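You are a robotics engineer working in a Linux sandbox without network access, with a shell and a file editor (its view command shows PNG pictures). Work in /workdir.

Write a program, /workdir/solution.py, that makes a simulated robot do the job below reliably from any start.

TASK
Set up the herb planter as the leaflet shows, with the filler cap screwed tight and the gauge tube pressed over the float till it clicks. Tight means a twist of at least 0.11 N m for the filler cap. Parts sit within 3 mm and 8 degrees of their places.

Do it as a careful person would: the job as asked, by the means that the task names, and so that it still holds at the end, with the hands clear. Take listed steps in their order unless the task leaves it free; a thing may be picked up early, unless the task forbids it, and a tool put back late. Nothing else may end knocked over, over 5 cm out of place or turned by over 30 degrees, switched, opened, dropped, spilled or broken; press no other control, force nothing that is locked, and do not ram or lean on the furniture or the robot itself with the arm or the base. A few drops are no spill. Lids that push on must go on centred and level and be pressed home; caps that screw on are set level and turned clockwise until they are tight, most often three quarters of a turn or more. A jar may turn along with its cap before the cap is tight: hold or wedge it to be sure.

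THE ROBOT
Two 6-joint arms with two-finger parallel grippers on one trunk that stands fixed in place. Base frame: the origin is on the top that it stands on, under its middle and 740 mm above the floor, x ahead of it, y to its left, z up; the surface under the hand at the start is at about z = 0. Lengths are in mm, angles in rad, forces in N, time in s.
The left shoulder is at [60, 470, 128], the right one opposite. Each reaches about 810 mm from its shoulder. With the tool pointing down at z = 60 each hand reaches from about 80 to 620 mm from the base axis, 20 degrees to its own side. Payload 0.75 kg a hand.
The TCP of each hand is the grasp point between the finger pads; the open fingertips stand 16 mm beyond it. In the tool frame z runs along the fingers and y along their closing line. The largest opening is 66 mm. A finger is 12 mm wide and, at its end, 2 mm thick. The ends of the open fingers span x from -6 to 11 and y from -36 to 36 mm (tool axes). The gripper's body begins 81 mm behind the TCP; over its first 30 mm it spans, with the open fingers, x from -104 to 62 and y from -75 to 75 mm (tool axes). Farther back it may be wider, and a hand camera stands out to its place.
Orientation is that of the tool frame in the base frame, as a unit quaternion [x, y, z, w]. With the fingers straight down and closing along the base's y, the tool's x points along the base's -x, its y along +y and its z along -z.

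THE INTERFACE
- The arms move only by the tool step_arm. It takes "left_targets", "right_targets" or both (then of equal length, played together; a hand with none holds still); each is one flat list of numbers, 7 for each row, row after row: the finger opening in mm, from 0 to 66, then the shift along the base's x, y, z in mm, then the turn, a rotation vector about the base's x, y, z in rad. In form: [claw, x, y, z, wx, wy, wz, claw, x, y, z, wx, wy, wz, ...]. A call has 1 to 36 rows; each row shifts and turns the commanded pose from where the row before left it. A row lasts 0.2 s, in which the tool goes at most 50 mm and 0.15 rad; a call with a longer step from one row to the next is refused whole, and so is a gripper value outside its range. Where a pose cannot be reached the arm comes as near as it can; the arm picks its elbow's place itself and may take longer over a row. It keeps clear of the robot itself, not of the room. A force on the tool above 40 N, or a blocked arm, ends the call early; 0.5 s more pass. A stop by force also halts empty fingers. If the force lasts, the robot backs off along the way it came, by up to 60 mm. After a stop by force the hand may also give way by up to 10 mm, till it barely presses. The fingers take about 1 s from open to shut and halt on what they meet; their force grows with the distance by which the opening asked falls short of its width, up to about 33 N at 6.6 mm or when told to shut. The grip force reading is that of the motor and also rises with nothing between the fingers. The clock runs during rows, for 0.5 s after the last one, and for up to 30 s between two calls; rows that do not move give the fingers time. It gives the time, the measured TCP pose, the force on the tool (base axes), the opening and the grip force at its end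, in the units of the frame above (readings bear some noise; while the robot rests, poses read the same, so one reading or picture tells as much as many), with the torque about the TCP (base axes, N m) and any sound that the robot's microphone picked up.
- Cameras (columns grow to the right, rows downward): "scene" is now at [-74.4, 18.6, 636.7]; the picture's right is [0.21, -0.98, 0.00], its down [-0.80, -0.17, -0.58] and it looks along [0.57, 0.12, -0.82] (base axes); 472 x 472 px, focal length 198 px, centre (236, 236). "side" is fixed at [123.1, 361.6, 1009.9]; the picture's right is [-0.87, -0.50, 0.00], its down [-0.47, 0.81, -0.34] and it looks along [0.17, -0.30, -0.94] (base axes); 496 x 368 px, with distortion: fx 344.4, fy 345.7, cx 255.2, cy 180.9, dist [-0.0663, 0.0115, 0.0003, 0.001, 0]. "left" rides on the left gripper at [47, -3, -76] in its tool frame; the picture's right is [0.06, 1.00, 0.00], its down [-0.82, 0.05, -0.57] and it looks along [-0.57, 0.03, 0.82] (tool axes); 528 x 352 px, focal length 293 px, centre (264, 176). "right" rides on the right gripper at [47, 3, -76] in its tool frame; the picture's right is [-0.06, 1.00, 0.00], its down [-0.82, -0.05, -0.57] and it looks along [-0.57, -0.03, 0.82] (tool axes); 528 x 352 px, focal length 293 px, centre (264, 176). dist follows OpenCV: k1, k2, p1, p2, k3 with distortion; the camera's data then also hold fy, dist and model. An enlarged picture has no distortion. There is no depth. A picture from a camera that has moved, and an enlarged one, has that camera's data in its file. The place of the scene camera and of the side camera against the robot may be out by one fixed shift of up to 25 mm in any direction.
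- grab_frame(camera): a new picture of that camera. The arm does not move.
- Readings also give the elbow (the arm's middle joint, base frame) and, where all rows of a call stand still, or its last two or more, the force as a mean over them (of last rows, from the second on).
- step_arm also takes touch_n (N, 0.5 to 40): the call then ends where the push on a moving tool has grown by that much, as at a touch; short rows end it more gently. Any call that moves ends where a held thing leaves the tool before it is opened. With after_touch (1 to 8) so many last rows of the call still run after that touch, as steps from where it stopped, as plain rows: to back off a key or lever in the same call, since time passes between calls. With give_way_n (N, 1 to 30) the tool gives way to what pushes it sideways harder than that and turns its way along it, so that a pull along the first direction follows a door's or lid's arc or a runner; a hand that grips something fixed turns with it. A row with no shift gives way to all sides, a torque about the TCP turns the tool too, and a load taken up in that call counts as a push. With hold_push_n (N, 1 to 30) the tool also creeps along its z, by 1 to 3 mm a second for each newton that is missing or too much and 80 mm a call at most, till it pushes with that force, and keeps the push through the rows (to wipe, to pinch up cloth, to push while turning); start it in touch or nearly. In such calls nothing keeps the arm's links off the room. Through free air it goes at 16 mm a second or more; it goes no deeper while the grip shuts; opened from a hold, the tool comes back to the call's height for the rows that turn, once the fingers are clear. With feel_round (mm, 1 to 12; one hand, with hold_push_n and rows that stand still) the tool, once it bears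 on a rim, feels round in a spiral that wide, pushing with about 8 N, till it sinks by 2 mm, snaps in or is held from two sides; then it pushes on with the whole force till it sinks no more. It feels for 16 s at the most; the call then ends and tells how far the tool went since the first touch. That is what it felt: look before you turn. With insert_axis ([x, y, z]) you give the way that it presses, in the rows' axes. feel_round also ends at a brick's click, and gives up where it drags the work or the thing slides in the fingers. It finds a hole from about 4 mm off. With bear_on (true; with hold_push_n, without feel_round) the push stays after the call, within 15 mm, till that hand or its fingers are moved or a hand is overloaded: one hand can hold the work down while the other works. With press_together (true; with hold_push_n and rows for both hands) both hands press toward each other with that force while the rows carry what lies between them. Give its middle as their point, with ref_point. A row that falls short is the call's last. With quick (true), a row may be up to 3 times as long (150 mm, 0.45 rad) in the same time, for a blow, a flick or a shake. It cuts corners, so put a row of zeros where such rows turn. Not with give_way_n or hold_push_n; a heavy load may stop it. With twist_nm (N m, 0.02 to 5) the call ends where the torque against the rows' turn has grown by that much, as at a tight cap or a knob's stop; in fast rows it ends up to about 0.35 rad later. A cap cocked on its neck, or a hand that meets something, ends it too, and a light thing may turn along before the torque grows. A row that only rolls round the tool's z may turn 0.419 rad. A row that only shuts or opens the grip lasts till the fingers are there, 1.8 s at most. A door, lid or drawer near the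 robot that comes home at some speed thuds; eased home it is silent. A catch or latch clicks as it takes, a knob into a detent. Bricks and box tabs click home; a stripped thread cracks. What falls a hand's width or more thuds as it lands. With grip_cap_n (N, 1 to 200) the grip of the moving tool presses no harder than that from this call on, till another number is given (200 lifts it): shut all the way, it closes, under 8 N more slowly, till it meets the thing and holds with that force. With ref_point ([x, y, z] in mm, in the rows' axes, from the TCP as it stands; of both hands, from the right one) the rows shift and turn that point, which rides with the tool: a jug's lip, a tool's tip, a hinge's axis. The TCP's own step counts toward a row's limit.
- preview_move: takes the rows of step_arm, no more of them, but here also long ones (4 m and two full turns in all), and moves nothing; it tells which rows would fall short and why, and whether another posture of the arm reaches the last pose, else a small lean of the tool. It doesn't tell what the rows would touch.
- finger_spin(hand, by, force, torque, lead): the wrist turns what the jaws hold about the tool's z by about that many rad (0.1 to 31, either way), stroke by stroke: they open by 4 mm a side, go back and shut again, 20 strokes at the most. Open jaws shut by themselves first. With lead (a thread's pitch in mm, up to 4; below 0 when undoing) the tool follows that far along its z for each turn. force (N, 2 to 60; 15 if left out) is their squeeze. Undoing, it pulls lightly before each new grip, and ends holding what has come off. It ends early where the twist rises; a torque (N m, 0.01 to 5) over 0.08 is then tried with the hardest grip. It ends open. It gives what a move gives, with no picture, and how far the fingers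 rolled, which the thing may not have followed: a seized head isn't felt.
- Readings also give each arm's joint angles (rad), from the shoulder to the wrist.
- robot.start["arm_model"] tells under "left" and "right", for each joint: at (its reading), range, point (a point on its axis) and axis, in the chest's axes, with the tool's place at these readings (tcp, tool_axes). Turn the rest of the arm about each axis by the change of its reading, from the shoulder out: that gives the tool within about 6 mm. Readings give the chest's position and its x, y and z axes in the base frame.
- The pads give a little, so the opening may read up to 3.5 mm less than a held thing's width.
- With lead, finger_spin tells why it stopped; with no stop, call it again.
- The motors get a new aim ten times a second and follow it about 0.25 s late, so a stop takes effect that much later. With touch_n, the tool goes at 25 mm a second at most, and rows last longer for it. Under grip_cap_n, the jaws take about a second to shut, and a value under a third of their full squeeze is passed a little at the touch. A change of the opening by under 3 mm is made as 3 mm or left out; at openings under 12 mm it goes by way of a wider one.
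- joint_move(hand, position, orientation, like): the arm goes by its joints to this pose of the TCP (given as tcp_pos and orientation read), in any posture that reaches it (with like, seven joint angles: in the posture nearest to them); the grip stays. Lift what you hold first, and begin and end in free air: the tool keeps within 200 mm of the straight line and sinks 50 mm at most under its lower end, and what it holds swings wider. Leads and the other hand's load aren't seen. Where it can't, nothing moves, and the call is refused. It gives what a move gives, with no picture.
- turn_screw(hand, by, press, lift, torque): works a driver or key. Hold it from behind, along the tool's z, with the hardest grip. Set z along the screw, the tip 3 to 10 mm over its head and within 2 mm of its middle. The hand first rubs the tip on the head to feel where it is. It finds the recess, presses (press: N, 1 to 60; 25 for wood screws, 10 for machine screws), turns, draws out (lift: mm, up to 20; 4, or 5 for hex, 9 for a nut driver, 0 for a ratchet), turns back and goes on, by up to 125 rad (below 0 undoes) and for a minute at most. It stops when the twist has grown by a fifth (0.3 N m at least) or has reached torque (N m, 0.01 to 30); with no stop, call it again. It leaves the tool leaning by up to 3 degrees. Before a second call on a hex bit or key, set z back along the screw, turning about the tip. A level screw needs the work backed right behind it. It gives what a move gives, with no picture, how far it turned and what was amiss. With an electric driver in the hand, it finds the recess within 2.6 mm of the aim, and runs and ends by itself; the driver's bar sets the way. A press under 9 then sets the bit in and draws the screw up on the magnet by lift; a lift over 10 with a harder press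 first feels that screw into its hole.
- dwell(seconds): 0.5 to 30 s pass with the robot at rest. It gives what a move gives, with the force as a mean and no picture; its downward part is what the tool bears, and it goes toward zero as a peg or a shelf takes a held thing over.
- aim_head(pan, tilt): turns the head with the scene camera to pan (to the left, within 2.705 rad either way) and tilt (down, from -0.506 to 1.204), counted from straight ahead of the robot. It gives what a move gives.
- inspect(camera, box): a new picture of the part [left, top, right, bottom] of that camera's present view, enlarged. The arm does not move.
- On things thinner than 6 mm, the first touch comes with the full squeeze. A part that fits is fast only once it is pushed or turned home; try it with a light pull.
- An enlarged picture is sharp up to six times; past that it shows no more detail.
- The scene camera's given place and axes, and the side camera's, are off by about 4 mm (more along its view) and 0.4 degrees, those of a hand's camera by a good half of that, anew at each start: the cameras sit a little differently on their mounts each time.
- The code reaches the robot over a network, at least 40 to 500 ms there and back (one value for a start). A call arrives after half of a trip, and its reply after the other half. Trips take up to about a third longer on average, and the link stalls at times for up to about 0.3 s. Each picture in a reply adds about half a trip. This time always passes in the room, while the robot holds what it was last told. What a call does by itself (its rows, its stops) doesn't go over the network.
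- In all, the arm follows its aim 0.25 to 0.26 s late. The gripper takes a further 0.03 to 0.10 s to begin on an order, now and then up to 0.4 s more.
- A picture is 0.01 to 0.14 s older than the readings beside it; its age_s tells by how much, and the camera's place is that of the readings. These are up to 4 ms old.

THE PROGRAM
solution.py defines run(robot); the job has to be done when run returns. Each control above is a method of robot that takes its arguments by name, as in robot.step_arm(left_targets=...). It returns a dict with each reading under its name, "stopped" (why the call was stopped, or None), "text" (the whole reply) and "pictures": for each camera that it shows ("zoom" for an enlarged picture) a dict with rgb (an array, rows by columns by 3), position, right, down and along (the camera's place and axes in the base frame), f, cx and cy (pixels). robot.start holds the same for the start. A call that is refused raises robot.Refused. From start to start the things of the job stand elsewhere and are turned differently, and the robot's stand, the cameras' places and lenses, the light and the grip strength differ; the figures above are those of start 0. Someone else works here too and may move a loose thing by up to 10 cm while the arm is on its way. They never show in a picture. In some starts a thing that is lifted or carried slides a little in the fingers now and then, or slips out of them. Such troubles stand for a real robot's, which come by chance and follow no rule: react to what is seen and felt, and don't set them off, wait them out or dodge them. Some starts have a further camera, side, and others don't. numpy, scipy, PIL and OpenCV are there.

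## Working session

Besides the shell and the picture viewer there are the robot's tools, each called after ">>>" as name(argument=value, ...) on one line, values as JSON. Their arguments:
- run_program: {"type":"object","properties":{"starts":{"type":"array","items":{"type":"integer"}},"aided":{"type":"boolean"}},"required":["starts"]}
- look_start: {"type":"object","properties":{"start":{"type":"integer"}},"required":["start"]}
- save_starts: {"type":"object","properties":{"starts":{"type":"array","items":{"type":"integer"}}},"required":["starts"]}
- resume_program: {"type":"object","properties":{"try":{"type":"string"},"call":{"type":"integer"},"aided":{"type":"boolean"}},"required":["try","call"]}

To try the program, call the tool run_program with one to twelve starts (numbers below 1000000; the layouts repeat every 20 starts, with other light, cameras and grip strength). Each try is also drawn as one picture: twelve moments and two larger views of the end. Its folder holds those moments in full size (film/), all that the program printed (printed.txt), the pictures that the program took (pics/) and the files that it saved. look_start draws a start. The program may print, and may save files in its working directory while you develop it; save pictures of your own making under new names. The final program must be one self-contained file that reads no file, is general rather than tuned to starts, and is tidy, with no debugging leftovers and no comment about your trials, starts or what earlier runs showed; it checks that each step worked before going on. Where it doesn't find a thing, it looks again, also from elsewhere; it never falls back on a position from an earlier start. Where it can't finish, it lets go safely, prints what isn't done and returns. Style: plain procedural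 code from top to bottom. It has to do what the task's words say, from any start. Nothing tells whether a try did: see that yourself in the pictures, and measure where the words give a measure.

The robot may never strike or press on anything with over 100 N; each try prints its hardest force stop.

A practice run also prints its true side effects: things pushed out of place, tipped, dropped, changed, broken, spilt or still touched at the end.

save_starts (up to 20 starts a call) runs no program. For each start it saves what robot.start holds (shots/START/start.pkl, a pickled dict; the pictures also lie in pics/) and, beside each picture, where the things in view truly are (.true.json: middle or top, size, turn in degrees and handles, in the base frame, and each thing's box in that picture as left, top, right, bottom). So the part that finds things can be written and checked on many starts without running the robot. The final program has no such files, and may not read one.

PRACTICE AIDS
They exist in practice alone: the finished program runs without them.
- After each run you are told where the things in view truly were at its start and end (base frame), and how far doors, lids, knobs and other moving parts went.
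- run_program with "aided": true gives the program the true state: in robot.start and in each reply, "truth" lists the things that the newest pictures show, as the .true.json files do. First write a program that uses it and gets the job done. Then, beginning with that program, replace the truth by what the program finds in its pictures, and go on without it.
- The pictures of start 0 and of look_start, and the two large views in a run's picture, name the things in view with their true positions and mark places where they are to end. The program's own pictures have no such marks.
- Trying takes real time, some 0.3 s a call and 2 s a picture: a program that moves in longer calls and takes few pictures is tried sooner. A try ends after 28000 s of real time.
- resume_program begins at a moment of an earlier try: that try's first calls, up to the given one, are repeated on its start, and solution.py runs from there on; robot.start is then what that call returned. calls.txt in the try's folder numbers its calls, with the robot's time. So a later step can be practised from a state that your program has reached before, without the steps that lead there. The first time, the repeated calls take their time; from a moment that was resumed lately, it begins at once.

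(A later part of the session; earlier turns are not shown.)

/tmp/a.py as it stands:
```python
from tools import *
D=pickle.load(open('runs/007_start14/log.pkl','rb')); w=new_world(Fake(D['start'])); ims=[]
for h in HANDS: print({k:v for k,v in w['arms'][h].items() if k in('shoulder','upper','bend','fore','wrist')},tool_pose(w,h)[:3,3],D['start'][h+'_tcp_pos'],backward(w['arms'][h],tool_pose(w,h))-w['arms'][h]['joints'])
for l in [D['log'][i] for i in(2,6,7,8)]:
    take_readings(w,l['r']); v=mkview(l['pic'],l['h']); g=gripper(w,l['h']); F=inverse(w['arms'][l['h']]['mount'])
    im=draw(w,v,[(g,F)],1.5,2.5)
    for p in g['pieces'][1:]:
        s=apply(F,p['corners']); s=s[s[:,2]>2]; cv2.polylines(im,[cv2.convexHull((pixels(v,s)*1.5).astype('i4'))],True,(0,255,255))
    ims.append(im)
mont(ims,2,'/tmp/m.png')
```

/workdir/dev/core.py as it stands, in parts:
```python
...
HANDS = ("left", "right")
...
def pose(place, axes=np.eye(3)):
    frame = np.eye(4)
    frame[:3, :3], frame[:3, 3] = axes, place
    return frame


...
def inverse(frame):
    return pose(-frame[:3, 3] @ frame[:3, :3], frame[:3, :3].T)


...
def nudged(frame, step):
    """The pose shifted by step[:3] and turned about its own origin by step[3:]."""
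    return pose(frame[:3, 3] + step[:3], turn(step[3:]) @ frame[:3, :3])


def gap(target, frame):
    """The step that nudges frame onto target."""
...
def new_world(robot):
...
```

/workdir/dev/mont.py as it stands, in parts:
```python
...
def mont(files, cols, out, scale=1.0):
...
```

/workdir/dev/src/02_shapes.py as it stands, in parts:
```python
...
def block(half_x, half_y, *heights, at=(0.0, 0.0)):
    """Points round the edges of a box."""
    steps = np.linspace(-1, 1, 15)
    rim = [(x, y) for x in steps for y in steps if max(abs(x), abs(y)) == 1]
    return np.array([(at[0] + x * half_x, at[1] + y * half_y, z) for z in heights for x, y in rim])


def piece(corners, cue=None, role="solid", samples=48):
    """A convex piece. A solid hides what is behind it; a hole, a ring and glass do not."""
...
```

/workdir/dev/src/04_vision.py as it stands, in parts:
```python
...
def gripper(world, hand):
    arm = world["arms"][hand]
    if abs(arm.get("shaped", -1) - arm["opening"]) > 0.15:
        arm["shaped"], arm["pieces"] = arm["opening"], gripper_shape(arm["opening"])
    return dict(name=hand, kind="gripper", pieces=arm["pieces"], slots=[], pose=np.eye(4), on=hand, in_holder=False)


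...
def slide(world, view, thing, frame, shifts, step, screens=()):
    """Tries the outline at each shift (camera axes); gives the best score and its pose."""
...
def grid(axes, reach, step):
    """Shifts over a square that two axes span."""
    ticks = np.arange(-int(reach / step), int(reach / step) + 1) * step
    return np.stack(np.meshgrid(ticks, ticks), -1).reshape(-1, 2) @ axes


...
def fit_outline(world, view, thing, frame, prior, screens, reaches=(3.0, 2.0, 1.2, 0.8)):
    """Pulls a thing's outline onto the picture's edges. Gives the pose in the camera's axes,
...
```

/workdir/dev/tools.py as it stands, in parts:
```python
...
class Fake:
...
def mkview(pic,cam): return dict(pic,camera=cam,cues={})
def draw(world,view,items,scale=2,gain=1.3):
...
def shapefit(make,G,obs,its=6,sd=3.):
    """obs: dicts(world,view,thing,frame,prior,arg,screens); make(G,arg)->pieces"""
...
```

```bash
cd /workdir && cat dev/src/03_state.py dev/src/04_vision.py
```

```text
# ---------------------------------------------------------------- what is known

# An arm's share of the filter: joint offsets, flex, stand, camera mount, and this posture's play.
OFFSET, FLEX, STAND, MOUNT, PLAY = (np.arange(6) + 6 * k for k in range(5))
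ARM_DOUBT = np.array([0.015, 0.025, 0.025, 0.04, 0.04, 0.07] + [0.01, 0.015, 0.04, 0.04, 0.03, 0.03]
                     + [0.7] * 3 + [0.002] * 3 + [2.5] * 3 + [0.005] * 3 + [0.0006] * 6)


def camera_axes(picture):
    u, _, v = np.linalg.svd(np.c_[picture["right"], picture["down"], picture["along"]])
    return pose(picture["position"], u @ v)


def new_arm(start, hand, first):
    model = start["arm_model"][hand]
    points = np.array(model["point"])[JOINTS]
    signs = np.where([1, 0, 0, 1, 0, 1], np.sign(model["axis"][0][2]), 1.0)
    upper = points[2] - points[1]
    outward = turn(signs[0] * model["at"][0] * UP)[:, 0]
    tool = pose(start[hand + "_tcp_pos"], np.array(model["tool_axes"]).T)
    return dict(slots=first + np.arange(30), signs=signs, limits=np.array(model["range"])[JOINTS],
                shoulder=points[1] + np.round(start["chest position"]), upper=length(upper),
                bend=np.arctan2(upper @ outward, upper[2]) - model["at"][1],
                fore=length(points[4] - points[2]), wrist=length(model["tcp"] - points[4]),
                mount=inverse(tool) @ camera_axes(start["pictures"][hand]),
                band=DEAD_BAND.copy(), wound=np.zeros(6), grip=OPEN)


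def new_world(robot):
    start = robot.start
    world = dict(robot=robot, things={}, white={}, scene=np.arange(60, 66), heard="",
                 arms={hand: new_arm(start, hand, 30 * k) for k, hand in enumerate(HANDS)},
                 lens=dict(start["pictures"]))
    listed = [("planter", "planter", None), ("cap", "cap", None), ("float", "float", None), ("tube", "tube", None)]
    for number, colour in enumerate(COLOURS, 1):
        listed += [(colour + " pot", "pot", colour), (colour + " marker", "marker", colour),
                   (f"cloche {number}", "cloche", None)]
    for k, (name, kind, colour) in enumerate(listed):
        world["things"][name] = dict(KINDS[kind], name=name, kind=kind, pieces=shape(kind, colour),
                                     slots=66 + 6 * k + np.arange(6), pose=None, on=None,
                                     in_holder=kind in ("marker", "float", "tube"))
    doubt = np.concatenate([ARM_DOUBT, ARM_DOUBT, [13] * 3, [0.008] * 3, np.zeros(6 * len(listed))])
    world["state"], world["cov"] = np.zeros(len(doubt)), np.diag(doubt ** 2)
    take_readings(world, start)
    return world


def take_readings(world, reply):
    world["reply"] = reply
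    for hand, arm in world["arms"].items():
        joints = np.array(reply[hand + "_joint angles"])[JOINTS] * arm["signs"]
        frame, rates = forward(arm, joints)
        rest = reply[hand + "_tcp_pos"] - frame[:3, 3]
        arm["joints"] = joints + rates[:3].T @ np.linalg.solve(rates[:3] @ rates[:3].T + 1e5 * np.eye(3), rest)
        arm["opening"] = reply[hand + "_width"]


def forward(arm, joints):
    """The tool's pose at these joint angles, and how it changes with each of them."""
    waist = turn(joints[0] * UP)
    side = waist[:, 1]
    fore = turn((joints[1] + joints[2]) * side) @ waist
    rolled = fore @ turn(joints[3] * UP)
    axes = rolled @ turn([0, joints[4], 0]) @ turn(joints[5] * UP)
    elbow = arm["shoulder"] + arm["upper"] * turn((joints[1] + arm["bend"]) * side)[:, 2]
    wrist = elbow + arm["fore"] * fore[:, 2]
    tcp = wrist + arm["wrist"] * axes[:, 2]
    spins = np.array([UP, side, side, fore[:, 2], rolled[:, 1], axes[:, 2]])
    levers = tcp - np.array([arm["shoulder"], arm["shoulder"], elbow, wrist, wrist, wrist])
    return pose(tcp, axes), np.vstack([np.cross(spins, levers).T, spins.T])


def backward(arm, frame):
    """Joint angles for a tool pose, elbow up; a pose too far off gives a stretched arm."""
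    reach = frame[:3, 3] - arm["wrist"] * frame[:3, 2] - arm["shoulder"]
    upper, fore = arm["upper"], arm["fore"]
    fold = np.arccos(np.clip((reach @ reach - upper ** 2 - fore ** 2) / (2 * upper * fore), -1, 1))
    pitch = np.arctan2(length(reach[:2]), reach[2]) - np.arctan2(fore * np.sin(fold), upper + fore * np.cos(fold))
    rest = (turn(heading(reach) * UP) @ turn([0, pitch + fold, 0])).T @ frame[:3, :3]
    return np.array([heading(reach), pitch - arm["bend"], fold + arm["bend"], heading(rest[:, 2]),
                     lean(rest), np.arctan2(rest[2, 1], -rest[2, 0])])


def loads(frame, rates, offset=(0, 0, -120)):
    """How hard a weight at this point of the tool pulls on each joint, for a lever of 300 mm."""
    return -(rates[2] + np.cross(rates[3:].T, frame[:3, :3] @ offset)[:, 2]) / 300


def tool_pose(world, hand, joints=None, state=None):
    """Where the tool truly is at these readings."""
    arm = world["arms"][hand]
    joints = arm["joints"] if joints is None else joints
    errors = (world["state"] if state is None else state)[arm["slots"]]
    frame, rates = forward(arm, joints)
    weight = loads(frame, rates)
    bent = joints + errors[OFFSET] + errors[PLAY]
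    bent[1:5] += errors[FLEX[:4]] * weight[1:5]
    bent[3:5] += errors[FLEX[4:]] * (loads(frame, rates, (-30, 0, -120)) - weight)[3:5]
    return nudged(pose(arm["shoulder"]), errors[STAND]) @ shifted(forward(arm, bent)[0], -arm["shoulder"])


def joints_for(world, hand, frame):
    """The readings at which the tool truly has this pose."""
    arm = world["arms"][hand]
    wanted = backward(arm, frame)
    joints = wanted.copy()
    for _ in range(3):
        joints += wrap(wanted - backward(arm, tool_pose(world, hand, joints)))
    return joints


def camera_pose(world, camera, state=None):
    state = world["state"] if state is None else state
    if camera == "scene":
        return nudged(camera_axes(world["lens"]["scene"]), state[world["scene"]])
    return tool_pose(world, camera, state=state) @ mount_pose(world, camera, state)


def mount_pose(world, hand, state):
    arm = world["arms"][hand]
    return nudged(arm["mount"], state[arm["slots"][MOUNT]])


def own_pose(world, thing, state=None):
    """A thing's pose on what bears it: the table, the planter or a hand."""
    state = world["state"] if state is None else state
    return nudged(thing["pose"], state[thing["slots"]]) if len(thing["slots"]) else thing["pose"]


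def thing_pose(world, thing, state=None):
    frame = own_pose(world, thing, state)
    if thing["on"] in HANDS:
        return tool_pose(world, thing["on"], state=state) @ frame
    if thing["on"] == "planter":
        return own_pose(world, world["things"]["planter"], state) @ frame
    return frame


def forget(world, slots, doubt):
    world["state"][slots] = 0
    world["cov"][slots, :] = 0
    world["cov"][:, slots] = 0
    loosen(world, slots, doubt)


def loosen(world, slots, doubt):
    """Adds doubt: a list of deviations, or a matrix whose columns are independent errors."""
    doubt = np.diag(doubt) if np.ndim(doubt) == 1 else doubt
    world["cov"][np.ix_(slots, slots)] += doubt @ doubt.T


def assume(world, thing, on, frame, doubt):
    thing["on"], thing["pose"] = on, frame
    forget(world, thing["slots"], doubt)


def seen_from(world, camera, thing, state):
    """A thing's pose in a camera's axes, and how it changes with the state."""
    def relative(values):
        if thing["on"] == camera:
            return inverse(mount_pose(world, camera, values)) @ own_pose(world, thing, values)
        return inverse(camera_pose(world, camera, values)) @ thing_pose(world, thing, values)

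    shares = {"scene": world["scene"], "planter": world["things"]["planter"]["slots"], None: [],
              **{hand: arm["slots"] for hand, arm in world["arms"].items()}}
    frame, rates = relative(state), np.zeros((6, len(state)))
    for slot in {*thing["slots"], *shares[camera], *shares[thing["on"]]}:
        moved = state.copy()
        moved[slot] += 1e-4
        rates[:, slot] = gap(relative(moved), frame) / 1e-4
    return frame, rates


def absorb(world, camera, thing, fit, limit=np.inf):
    """Kalman update from a fitted outline; a fit that is too much of a surprise is left out."""
    state, cov = world["state"], world["cov"]
    noise = np.eye(6) + fit["rows"] @ np.diag([0.07] * 3 + [0.0005] * 3) ** 2 @ fit["rows"].T
    guess = state
    for _ in range(3):
        frame, rates = seen_from(world, camera, thing, guess)
        rates = fit["rows"] @ rates
        news = rates @ (guess - state) - fit["rest"] - fit["rows"] @ gap(frame, fit["frame"])
        spread = np.linalg.inv(rates @ cov @ rates.T + noise)
        gain = cov @ rates.T @ spread
        guess, before = state + gain @ news, guess
        if np.abs(guess - before).max() < 0.5:
            break
    fit["surprise"] = news @ spread @ news
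    if fit["surprise"] > limit:
        return False
    keep = np.eye(len(state)) - gain @ rates
    world["state"], world["cov"] = guess, keep @ cov @ keep.T + gain @ noise @ gain.T
    return True


# ---------------------------------------------------------------- outlines in pictures

# For each cue: the mix of red, green and blue that stands out, a good contrast in that mix,
# the half width of a ring (0 for an edge), and the test for its colour.
CUES = {
    "white": ((0, 0.3, 0.7), 30, 0, lambda r, g, b: (b > 0.6 * r) & (r > 0.75 * g) & (b > 40)),
    "black": ((-0.4, -0.4, -0.2), 16, 0, lambda r, g, b: (r < 85) & (r < 1.35 * b + 6) & (g < 1.25 * r + 4)),
    "orange": ((1, -1, 0), 22, 0, lambda r, g, b: (g < 0.6 * r) & (g > 0.2 * r) & (b < 0.42 * r) & (r > 30)),
    "yellow": ((0, 1, -1), 25, 0, lambda r, g, b: (b < 0.48 * g) & (g > 0.62 * r) & (g < 1.05 * r) & (r > 30)),
    "blue": ((-1, 0, 1), 25, 0, lambda r, g, b: (b > 1.4 * r + 4) & (b > 1.1 * g)),
    "red": ((1, -1, 0), 35, 0, lambda r, g, b: (g < 0.42 * r) & (b > 0.4 * g) & (r > 35)),
    "green": ((-1, 1, 0), 12, 0, lambda r, g, b: (g > 1.25 * r) & (b > 0.65 * g) & (b < 1.1 * g) & (g > 30)),
    "cork": ((1, 0, -1), 20, 0, lambda r, g, b: (r > 1.45 * b) & (g > 0.5 * r)),
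    "glass": ((-1, 0, 0), 14, 0, lambda r, g, b: r < 1.6 * b),
    "band": ((-2, 1, 0), 12, 2.4, lambda r, g, b: g > 1.04 * r),
    "line": ((-1, -0.5, 1), 10, 1.2, lambda r, g, b: b > 1.05 * r),
}


def take_view(world, camera, point=None, radius=None):
    """A picture, enlarged to this radius round a point if one is given."""
    robot, lens = world["robot"], world["lens"][camera]
    size = np.array(lens["rgb"].shape[1::-1])
    share = 1.0
    if point is not None:
        point = apply(inverse(camera_pose(world, camera)), point)
        share = np.clip(2 * radius * lens["f"] / max(point[2], 1) / size[1], 1 / 6, 1)
    if share > 0.9:
        picture = robot.grab_frame(camera=camera)["pictures"][camera]
    else:
        corner = np.clip(pixels(lens, point) - share * size / 2, 0, size * (1 - share))
        box = [int(v) for v in (*corner, *(corner + share * size))]
        picture = robot.inspect(camera=camera, box=box)["pictures"]["zoom"]
    return dict(picture, camera=camera, cues={})


def pixels(view, points):
    return points[..., :2] / np.maximum(points[..., 2:], 1) * view["f"] + [view["cx"] - 0.5, view["cy"] - 0.5]


def sample(image, places):
    places = places.astype(np.float32)
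    return cv2.remap(image, places[..., 0], places[..., 1], cv2.INTER_LINEAR, borderMode=cv2.BORDER_REPLICATE)


def cue_images(world, view, cue):
    """The picture in the cue's mix of colours, and where it has the cue's colour."""
    if cue not in view["cues"]:
        rgb = cv2.GaussianBlur(view["rgb"].astype(np.float32), (0, 0), 0.8) / world["white"].get(view["camera"], 1)
        mix, _, _, test = CUES[cue]
        fits = test(*rgb.transpose(2, 0, 1)).astype(np.float32)
        fits[[0, -1]] = fits[:, [0, -1]] = 0
        view["cues"][cue] = (rgb @ mix).astype(np.float32), fits
    return view["cues"][cue]


def gripper(world, hand):
    arm = world["arms"][hand]
    if abs(arm.get("shaped", -1) - arm["opening"]) > 0.15:
        arm["shaped"], arm["pieces"] = arm["opening"], gripper_shape(arm["opening"])
    return dict(name=hand, kind="gripper", pieces=arm["pieces"], slots=[], pose=np.eye(4), on=hand, in_holder=False)


def hidden(solid, eye, points, margin, beyond=1.0):
    """Which lines of sight from the eye to the points pass through the solid, grown by a margin."""
    rays = points - eye
    result = length(np.cross(solid["middle"] - eye, rays)) < (solid["reach"] + 3) * length(rays)
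    if result.any():
        slope = rays[result] @ solid["planes"][:, :3].T + 1e-9
        cross = (margin - solid["planes"] @ np.append(eye, 1)) / slope
        enter = np.where(slope < 0, cross, 0).max(1)
        result[result] = enter < np.minimum(np.where(slope > 0, cross, beyond).min(1), beyond)
    return result


def piece_outline(part, frame, eye):
    """Points along a piece's outline (own axes) and their outward normals in the picture."""
    corners = part["corners"]
    if part["role"] == "hole" and corners[0, 2] != corners[-1, 2]:
        top, bottom = np.split(corners, 2)
        corners = np.where((((eye - top) * (top - top.mean(0))).sum(1) > 0)[:, None], top, bottom)
    seen = apply(frame, corners)
    corners, seen = corners[seen[:, 2] > 8], seen[seen[:, 2] > 8]
    if len(seen) < 4:
        return np.zeros((0, 3)), np.zeros((0, 2))
    flat = seen[:, :2] / seen[:, 2:]
    begin = cv2.convexHull((flat * 1000).astype(np.float32), returnPoints=False).ravel()
    end = np.roll(begin, -1)
    spans = length(corners[end] - corners[begin]) + 1e-9
    along = (np.arange(part["samples"]) + 0.5) / part["samples"] * spans.sum()
    edge = np.searchsorted(np.cumsum(spans), along)
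    back = ((np.cumsum(spans)[edge] - along) / spans[edge])[:, None]
    normals = (flat[end] - flat[begin])[edge] @ [[0, -1], [1, 0]]
    normals *= (-1 if part["role"] == "hole" else 1) / (length(normals)[:, None] + 1e-12)
    return back * corners[begin[edge]] + (1 - back) * corners[end[edge]], normals


def outline(view, thing, frame, screens=()):
    """The visible outline of a thing at this pose in the camera's axes: (cue, points, normals) each."""
    eye = inverse(frame)[:3, 3]
    parts = [part for part in thing["pieces"] if part["cue"]]
    traced = [piece_outline(part, frame, eye) for part in parts]
    points, normals = (np.vstack(arrays) for arrays in zip(*traced))
    owner = np.repeat(np.arange(len(parts)), [len(found) for found, _ in traced])
    cues = np.array([part["cue"] for part in parts])[owner]
    keep = points[:, 2] > (24 if thing["in_holder"] else -25)
    for solid in thing["pieces"]:
        if solid["role"] == "solid":
            other = np.array([part is not solid and part["role"] != "hole" for part in parts])[owner]
            alike = other & (cues == solid["cue"])
            keep[other] &= ~hidden(solid, eye, points[other], -0.2)
            keep[alike] &= ~hidden(solid, eye, points[alike], 0.3, 3.0)
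    for solid, placed in screens:
        keep[keep] = ~hidden(solid, placed[:3, 3], apply(placed @ frame, points[keep]), 1.0)
    if screens:
        places = pixels(view, apply(frame, points))
        keep &= ((places > 4) & (places < np.array(view["rgb"].shape[1::-1]) - 5)).all(1)
    return [(cue, points[keep & (cues == cue)], normals[keep & (cues == cue)]) for cue in sorted(set(cues[keep]))]


def screens_for(world, camera, thing):
    """The solids that may hide a thing, each with the camera's pose in its axes."""
    eye = camera_pose(world, camera)
    screens = []
    for other in [*world["things"].values(), *(gripper(world, hand) for hand in HANDS)]:
        if other["name"] != thing["name"] and other["pose"] is not None:
            placed = inverse(thing_pose(world, other)) @ eye
            screens += [(part, placed) for part in other["pieces"] if part["role"] == "solid"]
    return screens


def response(world, view, cue, places, normals, scale, span):
    """How well the cue shows at these pixels, 1 for a good contrast; scale is in pixels a mm."""
    image, fits = cue_images(world, view, cue)
    _, contrast, ring, _ = CUES[cue]
    step = normals * max(span, ring * scale)
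    inner, outer = sample(image, places - step), sample(image, places + step)
    if ring:
        rise = sample(image, places) - (inner + outer) / 2 - np.abs(inner - outer) / 2
        return rise * sample(fits, places) / contrast
    return (inner - outer) * sample(fits, places - step - normals) / contrast


def slide(world, view, thing, frame, shifts, step, screens=()):
    """Tries the outline at each shift (camera axes); gives the best score and its pose."""
    scores, count = np.zeros(len(shifts)), 0
    for cue, points, normals in outline(view, thing, frame, screens):
        seen = apply(frame, points[::2])
        scale = view["f"] / np.median(seen[:, 2])
        places = pixels(view, seen + shifts[:, None])
        scores += np.clip(response(world, view, cue, places, normals[::2], scale, max(1.5, step * scale)), -0.5, 1).sum(1)
        count += len(seen)
    best = np.argmax(scores - 1e-3 * length(shifts))
    return scores[best] / (count + 5), shifted(frame, shifts[best])


def grid(axes, reach, step):
    """Shifts over a square that two axes span."""
    ticks = np.arange(-int(reach / step), int(reach / step) + 1) * step
    return np.stack(np.meshgrid(ticks, ticks), -1).reshape(-1, 2) @ axes


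def edges_near(world, view, traced, frame, reach):
    """For each point of an outline: the offset in pixels to its edge, that edge's strength,
    the offset's rate of change with the pose and with a swelling of the outline, and pixels a mm."""
    found = []
    for cue, points, normals in traced:
        seen = apply(frame, points)
        scale = view["f"] / seen[:, 2]
        half = np.ceil(max(2.5, reach * np.median(scale)))
        ticks = np.arange(-half - 0.5, half + 0.6, 0.5)
        places = pixels(view, seen)[:, None] + normals[:, None] * ticks[:, None]
        values = response(world, view, cue, places, normals[:, None], np.median(scale), 1.5)
        peak = 1 + np.argmax((values * np.exp(-0.5 * (ticks / half) ** 2))[:, 1:-1], 1)
        for _ in range(2):
            near = np.take_along_axis(values, peak[:, None] + [-1, 0, 1], 1)
            peak = np.clip(peak + np.argmax(near, 1) - 1, 1, len(ticks) - 2)
        before, top, after = np.take_along_axis(values, peak[:, None] + [-1, 0, 1], 1).T
        offsets = ticks[peak] + np.clip((before - after) / np.minimum(before - 2 * top + after, -1e-6), -1, 1) / 4
        across = np.c_[normals, -(normals * seen[:, :2]).sum(1) / seen[:, 2]] * scale[:, None]
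        rates = np.c_[across, np.cross(seen - frame[:3, 3], across), 0.3 + 0.08 * scale]
        found.append((offsets, np.where(top >= np.maximum(before, after), top, 0), rates, scale))
    return [np.concatenate(column) for column in zip(*found)]


def fit_outline(world, view, thing, frame, prior, screens, reaches=(3.0, 2.0, 1.2, 0.8)):
    """Pulls a thing's outline onto the picture's edges. Gives the pose in the camera's axes,
    the share of the outline that is borne out, and what the picture tells about that pose."""
    stiffness = np.eye(7)
    stiffness[:6, :6] = np.linalg.inv(prior)
    first, swell = frame, 0.0
    for reach in reaches:
        traced = outline(view, thing, frame, screens)
        if sum(len(points) for _, points, _ in traced) < 14:
            return None
        offsets, strength, rates, scale = edges_near(world, view, traced, frame, reach)
        sigma = 0.35 + 0.1 * scale
        tolerance = sigma * max(1.0, 1.2 * reach)
        offsets, step = offsets - swell * rates[:, 6], np.zeros(7)
        for _ in range(6):
            weights = np.clip(2 * strength - 0.6, 0, 1) / (1 + ((offsets - rates @ step) / tolerance) ** 2) ** 2 / sigma ** 2
            step = np.linalg.solve(rates.T @ (rates * weights[:, None]) + stiffness,
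                                   rates.T @ (weights * offsets) - stiffness @ np.append(gap(frame, first), swell))
        frame, swell = nudged(frame, step[:6]), swell + step[6]
    misses = rates @ step - offsets
    system = np.c_[rates[:, 6], rates[:, :6], misses] * np.sqrt(weights)[:, None]
    system = np.linalg.qr(np.vstack([system, [1, 0, 0, 0, 0, 0, 0, swell]]), mode="r")
    good = (strength > 0.35) & (np.abs(misses) < 1.5 * sigma)
    return dict(frame=frame, rows=system[1:7, 1:7], rest=system[1:7, 7], support=good.sum() / (len(good) + 4),
                count=good.sum())


def fit_near(world, view, thing, slack=0.0):
    """Fits a thing near where it is believed to be, or up to slack farther off."""
    camera = view["camera"]
    frame, rates = seen_from(world, camera, thing, world["state"])
    prior = rates @ world["cov"] @ rates.T
    screens = screens_for(world, camera, thing)
    reach = min(3.5 * np.sqrt(np.linalg.eigvalsh(prior[:3, :3])[-1]) + 2.5, 45) + slack
    step = max(0.8, reach / 28)
    axes = np.eye(3)[:2] if thing["on"] == camera else camera_pose(world, camera)[:2, :3]
    score, frame = slide(world, view, thing, frame, grid(axes, reach, step), step, screens)
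    prior = 4 * prior + np.diag([0.3] * 3 + [0.003] * 3) ** 2
    prior[:3, :3] += 4 * axes.T @ axes
    reaches = (8.0, 5.0) if reach > 12 and thing["kind"] == "planter" else ()
    return fit_outline(world, view, thing, frame, prior, screens, reaches + (3.0, 2.0, 1.2, 0.8)) if score > 0.1 else None
```

```bash
cd /workdir && cat dev/tools.py dev/build.sh dev/a.py dev/mont.py; cat solution.py; ls runs
```

```text
import sys,pickle,json,glob,re; sys.path.insert(0,'/workdir/dev')
import numpy as np, cv2
import core; from core import *
from mont import mont
np.set_printoptions(precision=2,suppress=True,linewidth=200)
class Fake:
    def __init__(s,start): s.start=start
def mkview(pic,cam): return dict(pic,camera=cam,cues={})
def draw(world,view,items,scale=2,gain=1.3):
    im=cv2.resize(np.clip(view['rgb'][:,:,::-1]*gain,0,255).astype('u1'),None,fx=scale,fy=scale,interpolation=cv2.INTER_CUBIC)
    for thing,frame in items:
        tr=outline(view,thing,frame,screens_for(world,view['camera'],thing))
        if not tr: continue
        off,st,_,sc=edges_near(world,view,tr,frame,.8); good=(st>.35)&(np.abs(off)<1.5*(.35+.1*sc)+.3)
        for u,g in zip(pixels(view,apply(frame,np.vstack([t[1] for t in tr]))),good):
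            cv2.circle(im,tuple(int(v) for v in((u+.5)*scale-.5)*16),int(10*scale),(0,255,0) if g else (255,0,255),-1,cv2.LINE_AA,4)
    return im
def shapefit(make,G,obs,its=6,sd=3.):
    """obs: dicts(world,view,thing,frame,prior,arg,screens); make(G,arg)->pieces"""
    K=list(G); G0=dict(G)
    for o in obs: o['f0']=o['frame']
    for it in range(its):
        H=np.eye(len(K))/sd**2; b=H@np.array([G0[k]-G[k] for k in K]); cache={}; sup=[]; back=[]
        for o in obs:
            a=o.get('arg')
            if a not in cache: cache[a]=[make(G,a)]+[make({**G,k:G[k]+.02},a) for k in K]
            th=dict(o['thing'],pieces=cache[a][0]); F=o['frame']; v=o['view']
            tr=outline(v,th,F,o['screens'])
            if not tr: continue
            P=np.vstack([t[1] for t in tr]); N=np.vstack([t[2] for t in tr]); eye=inverse(F)[:3,3]
            full=[np.vstack([piece_outline(p,F,eye)[0] for p in ps if p['cue']]) for ps in cache[a]]
            idx=np.argmin(length(P[:,None]-full[0]),1); u=pixels(v,apply(F,P))
            Jg=np.array([((pixels(v,apply(F,f[idx]))-u)*N).sum(1)/.02 for f in full[1:]]).T
            reach=[2.5,2,1.5,1.2,.8][min(it,4)]
            off,st,rates,sc=edges_near(o['world'],v,tr,F,reach); sg=.35+.1*sc
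            w=np.clip(2*st-.6,0,1)/(1+(off/(sg*reach*2))**2)**2/sg**2*(np.abs(Jg).max(1)<4*sc)
            Jc=np.c_[rates[:,:6],Jg]; A=Jc.T@(Jc*w[:,None]); y=Jc.T@(w*off); S=np.linalg.inv(o['prior']); A[:6,:6]+=S; y[:6]-=S@gap(F,o['f0'])
            X=A[6:,:6]@np.linalg.inv(A[:6,:6]); H+=A[6:,6:]-X@A[:6,6:]; b+=y[6:]-X@y[:6]; back.append((o,A,y)); sup.append(np.mean((st>.35)&(np.abs(off)<1.5*sg)))
        x=np.linalg.solve(H,b)
        for o,A,y in back: o['frame']=nudged(o['frame'],np.linalg.solve(A[:6,:6],y[:6]-A[:6,6:]@x))
        for k,d in zip(K,x): G[k]+=d
    s=np.sqrt(np.diag(np.linalg.inv(H)))
    print(len(sup),'support',np.round(np.mean(sup),2),' '.join(f'{k}={G[k]:.2f}({e:.2f})' for k,e in zip(K,s)))
    return G
#!/bin/bash
# build.sh [dev tail file]: concatenates dev/src into solution.py (plus an optional dev-only tail)
cd /workdir; cat dev/src/*.py > dev/core.py; cat dev/core.py $@ > solution.py; python3 -m py_compile solution.py
from tools import *
def make(g,w):
    f=np.array([(g['xa'],g['ya'],16),(g['xb'],g['yb'],16),(g['xa'],g['t'],16),(g['xb'],g['t'],16),(g['xc'],g['yi'],-50),(g['xd'],g['yi'],-50),(g['xc'],g['yt'],-50),(g['xd'],g['yt'],-50)],float)
    return [piece((f+[0,w/2,0])*[1,s,1],'black',samples=200) for s in(-1,1)]+[piece((block(26,30,-81,-46,at=(0,40))+[0,w/2,0])*[1,s,1]) for s in(-1,1)]
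obs=[]; far=[(piece(block(1,1,0,1)),pose([0,0,900.]))]
def add(w,pic,h,width,sd=2.3):
    obs.append(dict(world=w,view=mkview(pic,h),thing=gripper(w,h),frame=inverse(w['arms'][h]['mount']),prior=np.diag([sd]*3+[.004]*3)**2,arg=width,screens=far,h=h))
for s in range(20):
    S=pickle.load(open(f'shots/{s}/start.pkl','rb')); w=new_world(Fake(S))
    for h in HANDS: add(w,S['pictures'][h],h,65.9)
D=pickle.load(open('runs/007_start14/log.pkl','rb')); w=new_world(Fake(D['start']))
for l in D['log']: add(w,l['pic'],l['h'],l['r'][l['h']+'_width'])
G=dict(xa=6,xb=-6,ya=0,yb=0,t=2,xc=25,xd=-20,yi=2,yt=19)
for o in obs:
    th=dict(o['thing'],pieces=make(G,o['arg'])); sc,F=slide(o['world'],o['view'],th,o['frame'],grid(np.eye(3)[:2],8,.8),.8,far)
    o['f1']=fit_outline(o['world'],o['view'],th,F,o['prior'],far)['frame']
import tools
nom=[o['frame'] for o in obs]
for o in obs: o['frame']=o['f1']
for k in range(2):
    shapefit(make,G,obs,8)
    E=np.array([gap(inverse(o['frame']),inverse(n)) for o,n in zip(obs,nom)])*[1,1,1,1e3,1e3,1e3]
print(E[:40].mean(0),E[:40].std(0)); print(np.c_[E[40:],[o['arg'] for o in obs[40:]]])
import sys, cv2, numpy as np
def mont(files, cols, out, scale=1.0):
    ims=[cv2.imread(f) if isinstance(f,str) else f for f in files]
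    ims=[cv2.resize(i,None,fx=scale,fy=scale,interpolation=cv2.INTER_AREA if scale<1 else cv2.INTER_CUBIC) for i in ims]
    h=max(i.shape[0] for i in ims); w=max(i.shape[1] for i in ims)
    rows=(len(ims)+cols-1)//cols
    M=np.zeros((rows*h,cols*w,3),np.uint8)
    for k,i in enumerate(ims):
        M[k//cols*h:k//cols*h+i.shape[0],k%cols*w:k%cols*w+i.shape[1]]=i
        if isinstance(files[k],str): cv2.putText(M,files[k][-28:],(k%cols*w+2,k//cols*h+i.shape[0]-4),0,0.4,(0,255,255),1)
    cv2.imwrite(out,M)
if __name__=='__main__':
    mont(sys.argv[4:],int(sys.argv[2]),sys.argv[1],float(sys.argv[3]))
import numpy as np, cv2
def proj(c,p):
    d=np.array(p,float)-c['position']
    return np.array([c['cx']+c['f']*(d@c['right'])/(d@c['along']),c['cy']+c['f']*(d@c['down'])/(d@c['along'])])
def run(robot):
    S=robot.start; c=S['pictures']['scene']
    a=(np.array([330,640,260])-S['left_tcp_pos'])/16; b=(np.array([330,-560,260])-S['right_tcp_pos'])/16
    robot.step_arm(left_targets=[66,*a,0,0,0]*16,right_targets=[66,*b,0,0,0]*16)
    for p,r in(([560,60,60],200),([350,110,50],210),([350,400,40],170),([350,-240,40],180)):
        u=proj(c,p); s=r*c['f']/((np.array(p)-c['position'])@c['along'])
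        robot.inspect(camera='scene',box=[int(u[0]-s),int(u[1]-s),int(u[0]+s),int(u[1]+s)])
002_start1
004_start5
005_start1
006_start12
006_start8
007_start14
008_start13
008_start18
008_start19
008_start2
008_start3
008_start7
```

View /workdir/start0/pics/000_scene.png

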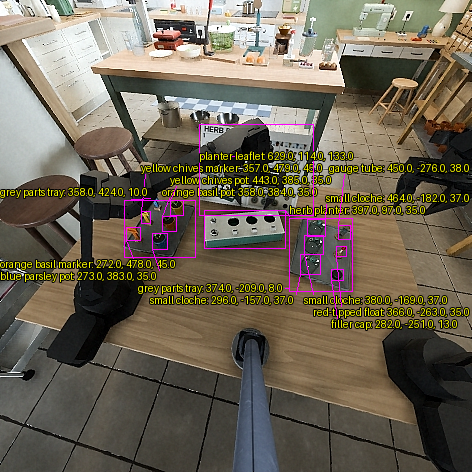

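```bash
cd /workdir && rm -f /tmp/m.png && python3 dev/mont.py /tmp/m.png 4 1.0 runs/008_start{2,7}/pics/00{2,3,4,5}_zoom.png && ls runs/007_start14 runs/007_start14/pics
```

```text
runs/007_start14:
calls.txt
film
film.png
log.pkl
pics
printed.txt
solution.py

runs/007_start14/pics:
000_left.json
000_left.png
000_right.json
000_right.png
000_scene.json
000_scene.png
000_side.json
000_side.png
002_left.json
002_left.png
003_zoom.json
003_zoom.png
004_zoom.json
004_zoom.png
007_left.json
007_left.png
008_zoom.json
008_zoom.png
009_zoom.json
009_zoom.png
011_left.json
011_left.png
012_zoom.json
012_zoom.png
013_zoom.json
013_zoom.png
016_left.json
016_left.png
017_zoom.json
017_zoom.png
018_zoom.json
018_zoom.png
022_left.json
022_left.png
023_zoom.json
023_zoom.png
024_zoom.json
024_zoom.png
025_zoom.json
025_zoom.png
028_left.json
028_left.png
030_left.json
030_left.png
032_left.json
032_left.png
035_left.json
035_left.png
037_left.json
037_left.png
039_right.json
039_right.png
041_zoom.json
041_zoom.png
042_zoom.json
042_zoom.png
043_zoom.json
043_zoom.png
044_zoom.json
044_zoom.png
048_right.json
048_right.png
049_zoom.json
049_zoom.png
050_zoom.json
050_zoom.png
051_zoom.json
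051_zoom.png
052_zoom.json
052_zoom.png
055_right.json
055_right.png
056_zoom.json
056_zoom.png
057_zoom.json
057_zoom.png
058_zoom.json
058_zoom.png
```

View /tmp/m.png

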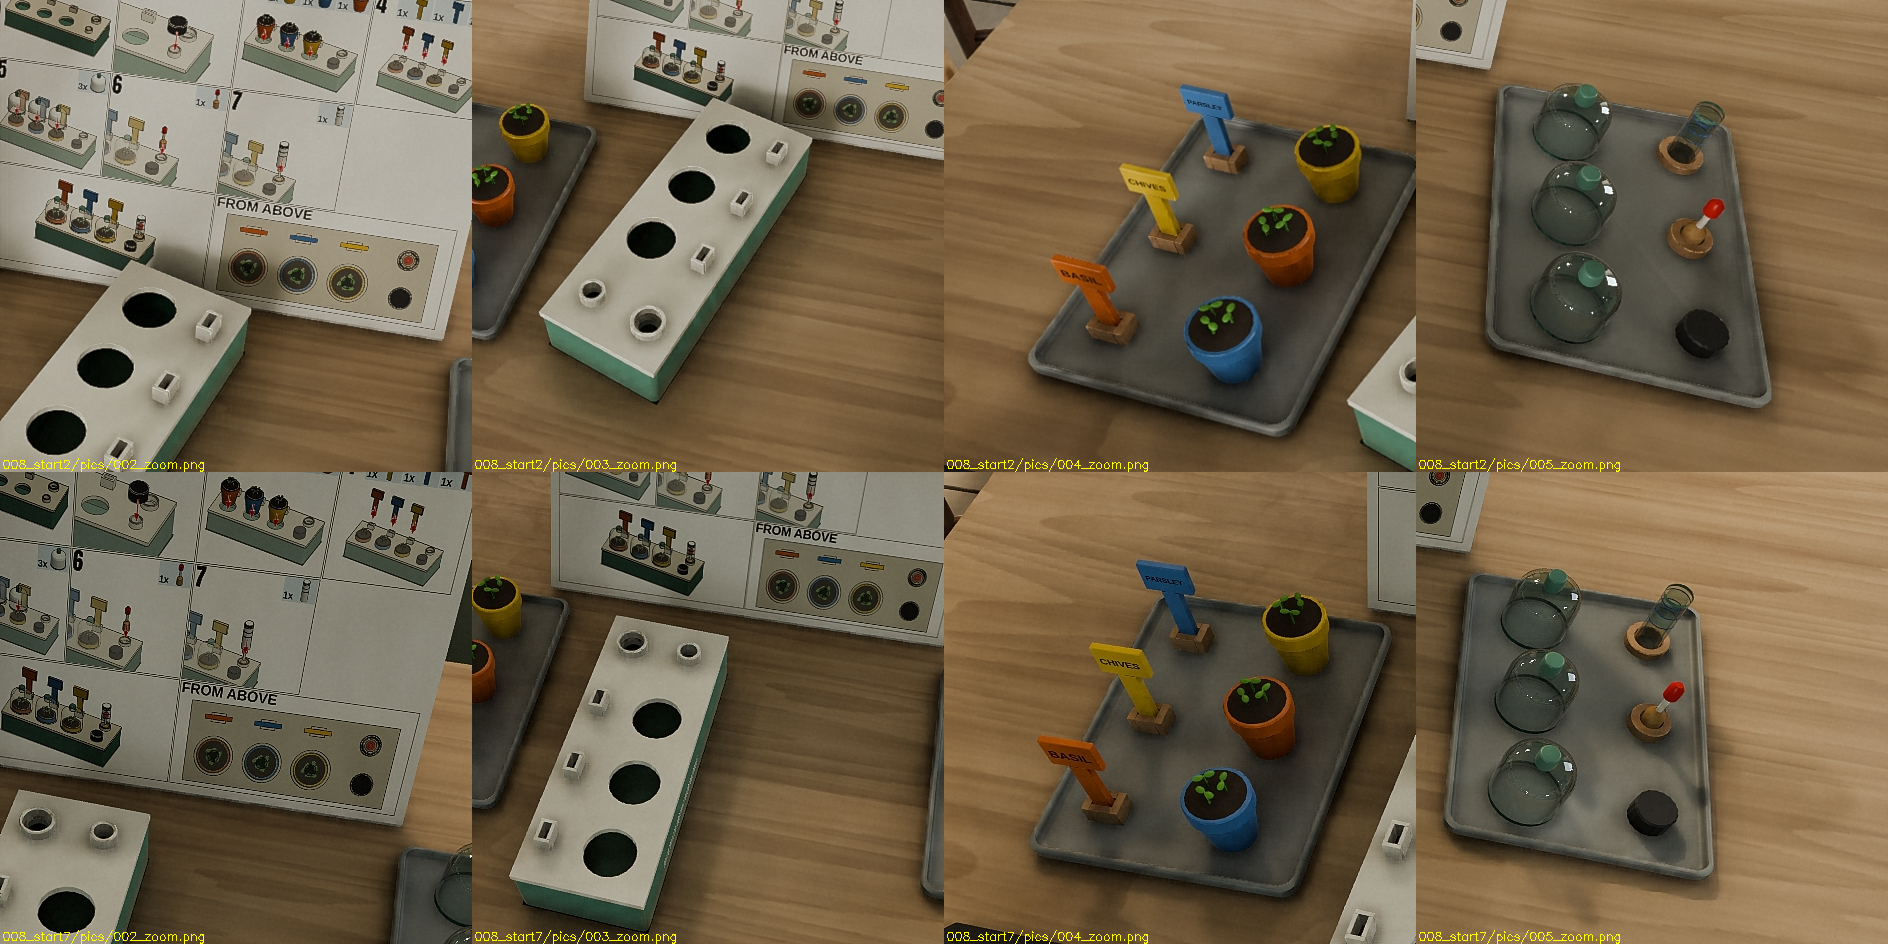

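```bash
cd /workdir && rm -f /tmp/m.png && python3 dev/mont.py /tmp/m.png 3 1.0 runs/007_start14/pics/{022,028,030,032,035,037}_left.png runs/007_start14/pics/{039,048,055}_right.png && python3 -c "
import cv2,numpy as np
i=cv2.imread('/tmp/m.png'); cv2.imwrite('/tmp/m.png',(255*(i/255.)**.6).astype('u1'))"
```

```text
(no output)
```

View /tmp/m.png

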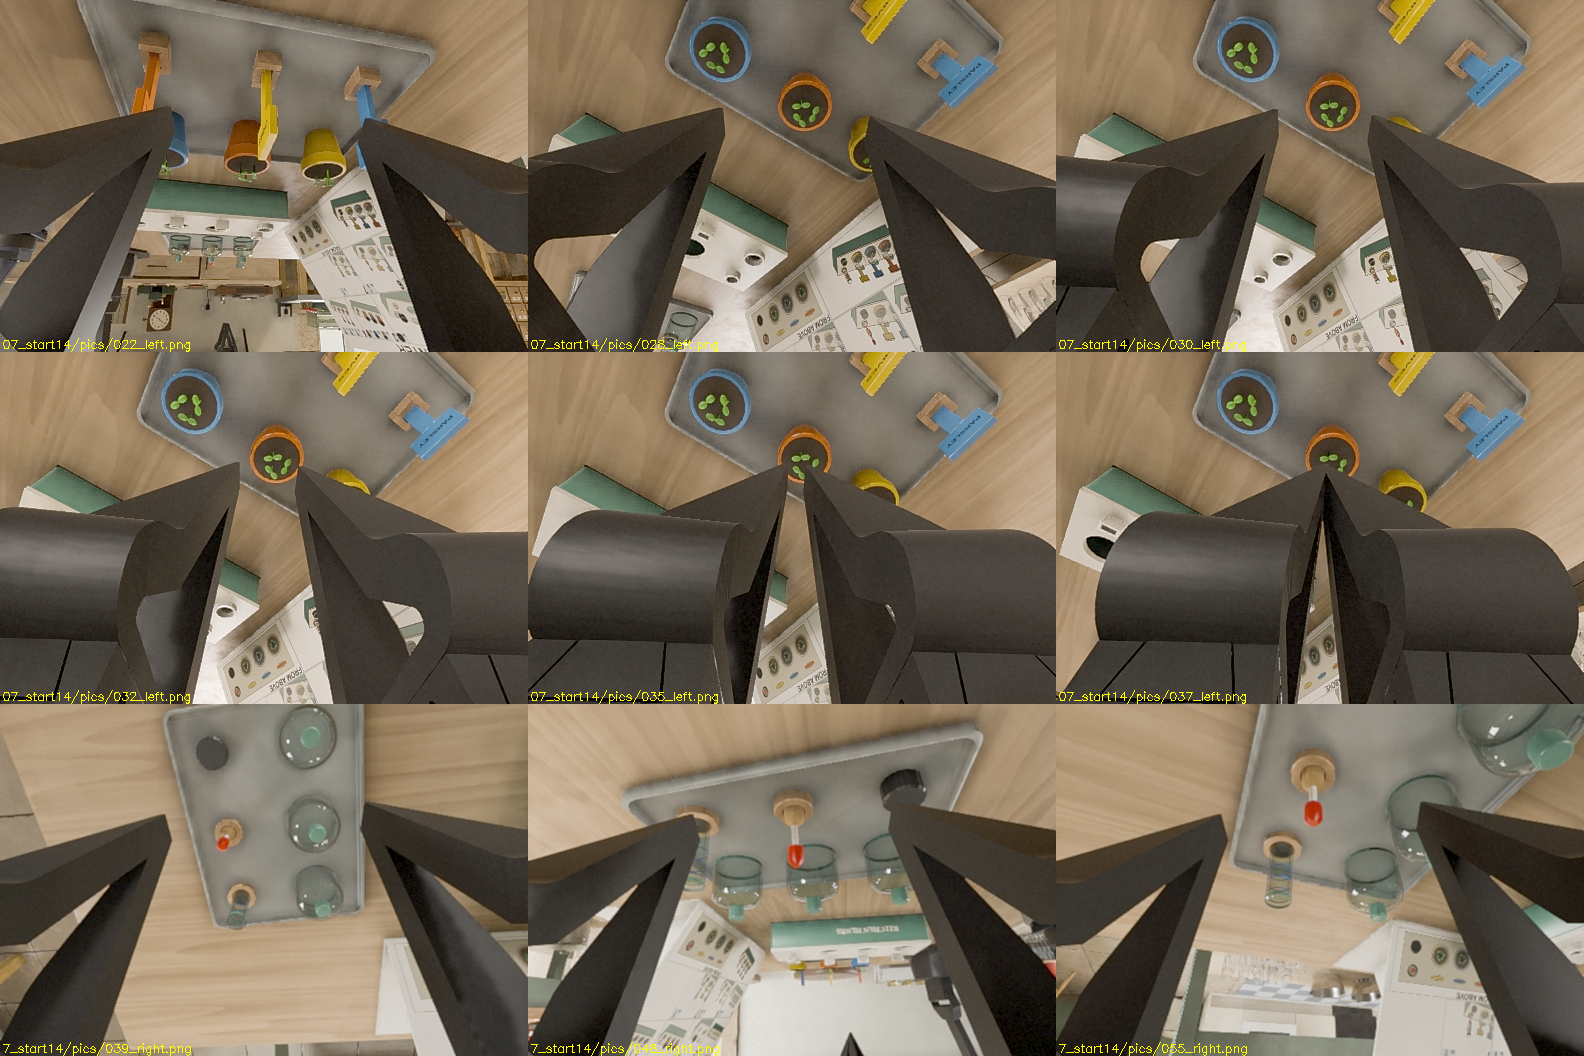

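```bash
cd /workdir && python3 - <<'E'
s=open('dev/tools.py').read()
old=s[s.index("            Jc=np.c_[rates[:,:6],Jg]"):s.index("        for k,d in zip(K,x)")]
new='''            Jc=np.c_[rates[:,:6],Jg]; A=Jc.T@(Jc*w[:,None]); y=Jc.T@(w*off); sup.append(np.mean((st>.35)&(np.abs(off)<1.5*sg))); o['sup']=sup[-1]
            g=o.get('group',id(o))
            if g not in groups:
                S=np.linalg.inv(o['prior']); A[:6,:6]+=S; y[:6]-=S@gap(F,o['f0']); groups[g]=[[o],A,y]
            else: groups[g][0].append(o); groups[g][1]+=A; groups[g][2]+=y
        for _,A,y in groups.values():
            X=A[6:,:6]@np.linalg.inv(A[:6,:6]); H+=A[6:,6:]-X@A[:6,6:]; b+=y[6:]-X@y[:6]
        x=np.linalg.solve(H,b)
        for os_,A,y in groups.values():
            F=nudged(os_[0]['frame'],np.linalg.solve(A[:6,:6],y[:6]-A[:6,6:]@x))
            for o in os_: o['frame']=F
'''
s=s.replace(old,new).replace("sup=[]; back=[]","sup=[]; groups={}").replace("for o in obs: o['f0']=o['frame']","for o in obs: o.setdefault('f0',o['frame'])")
open('dev/tools.py','w').write(s)
E
cat > dev/a.py <<'E'
from tools import *
def make(g,w):
    f=np.array([(g['xa'],g['ya'],g['za']),(g['xb'],g['yb'],g['zb']),(g['xa'],g['t'],g['za']),(g['xb'],g['t'],g['zb']),(g['xc'],g['yi'],-30),(g['xd'],g['yi'],-30),(g['xc'],g['yt']-6,-30),(g['xd'],g['yt'],-30)],float)
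    return [piece((f+[0,w/2,0])*[1,s,1],'black',samples=200) for s in(-1,1)]+[piece((block(20,30,-81,-28,at=(5,42))+[0,w/2,0])*[1,s,1]) for s in(-1,1)]
obs=[]; far=[(piece(block(1,1,0,1)),pose([0,0,900.]))]
def add(w,pic,h,width,sd=2.3,**k):
    obs.append(dict(world=w,view=mkview(pic,h),thing=gripper(w,h),frame=inverse(w['arms'][h]['mount']),prior=np.diag([sd]*3+[.004]*3)**2,arg=width,screens=far,h=h,**k))
    obs[-1]['f0']=obs[-1]['frame']
for s in range(20):
    S=pickle.load(open(f'shots/{s}/start.pkl','rb')); w=new_world(Fake(S))
    for h in HANDS: add(w,S['pictures'][h],h,65.9)
D=pickle.load(open('runs/007_start14/log.pkl','rb')); w=new_world(Fake(D['start']))
for l in D['log']: add(w,l['pic'],l['h'],l['r'][l['h']+'_width'],group=l['h'])
G=dict(xa=5.9,xb=-3.8,za=16,zb=16,ya=-.3,yb=-.3,t=1.3,xc=16.5,xd=-19.7,yi=4,yt=18)
for o in obs:
    th=dict(o['thing'],pieces=make(G,o['arg'])); sc,F=slide(o['world'],o['view'],th,o['frame'],grid(np.eye(3)[:2],8,.8),.8,far)
    o['frame']=fit_outline(o['world'],o['view'],th,F,o['prior'],far)['frame']
for o in obs[40:50]: o['frame']=obs[46]['frame']
for o in obs[50:]: o['frame']=obs[50]['frame']
for k in range(3):
    shapefit(make,G,obs,8)
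    E=np.array([gap(inverse(o['frame']),inverse(o['f0'])) for o in obs])*[1,1,1,1e3,1e3,1e3]
print(E[:40].mean(0),E[:40].std(0)); print(np.c_[E[40:],[o['arg'] for o in obs[40:]],[o['sup'] for o in obs[40:]]])
ims=[]
for o in obs[44:50]:
    for h in HANDS: w['arms'][h]['opening']=o['arg']
    ims.append(draw(w,o['view'],[(dict(o['thing'],pieces=make(G,o['arg'])),o['frame'])],1.6,1.8))
mont(ims,2,'/tmp/m.png')
E
rm -f /tmp/m.png; time python3 dev/a.py
```

```text
53 support 0.76 xa=6.43(0.36) xb=-2.71(0.35) za=17.93(0.43) zb=16.56(0.38) ya=0.77(0.09) yb=0.25(0.05) t=2.36(0.10) xc=17.34(0.36) xd=-19.77(0.39) yi=4.92(0.07) yt=24.96(0.30)
53 support 0.76 xa=6.52(0.35) xb=-2.67(0.35) za=17.85(0.40) zb=16.57(0.38) ya=0.72(0.07) yb=0.24(0.05) t=2.34(0.10) xc=17.30(0.36) xd=-19.84(0.39) yi=4.97(0.08) yt=25.30(0.30)
53 support 0.76 xa=6.53(0.35) xb=-2.66(0.35) za=17.83(0.40) zb=16.57(0.38) ya=0.71(0.07) yb=0.24(0.05) t=2.35(0.10) xc=17.31(0.36) xd=-19.85(0.39) yi=4.97(0.08) yt=25.29(0.30)
[ 0.03  0.65  0.04  0.49 -0.05  1.55] [1.78 1.27 2.45 3.54 2.76 4.87]
[[ 1.73 -1.22 -0.52 -6.9  -2.66 -3.67 66.    0.65]
 [ 1.73 -1.22 -0.52 -6.9  -2.66 -3.67 66.    0.84]
 [ 1.73 -1.22 -0.52 -6.9  -2.66 -3.67 66.    0.86]
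 [ 1.73 -1.22 -0.52 -6.9  -2.66 -3.67 66.    0.41]
 [ 1.73 -1.22 -0.52 -6.9  -2.66 -3.67 66.    0.39]
 [ 1.73 -1.22 -0.52 -6.9  -2.66 -3.67 49.9   0.45]
 [ 1.73 -1.22 -0.52 -6.9  -2.66 -3.67 31.9   0.64]
 [ 1.73 -1.22 -0.52 -6.9  -2.66 -3.67 19.9   0.69]
 [ 1.73 -1.22 -0.52 -6.9  -2.66 -3.67  6.    0.58]
 [ 1.73 -1.22 -0.52 -6.9  -2.66 -3.67  0.    0.12]
 [-3.25  0.27 -1.01  2.51  4.76  5.39 66.    0.85]
 [-3.25  0.27 -1.01  2.51  4.76  5.39 66.    0.51]
 [-3.25  0.27 -1.01  2.51  4.76  5.39 66.    0.58]]
real	0m11.924s
user	0m11.799s
sys	0m0.201s
```

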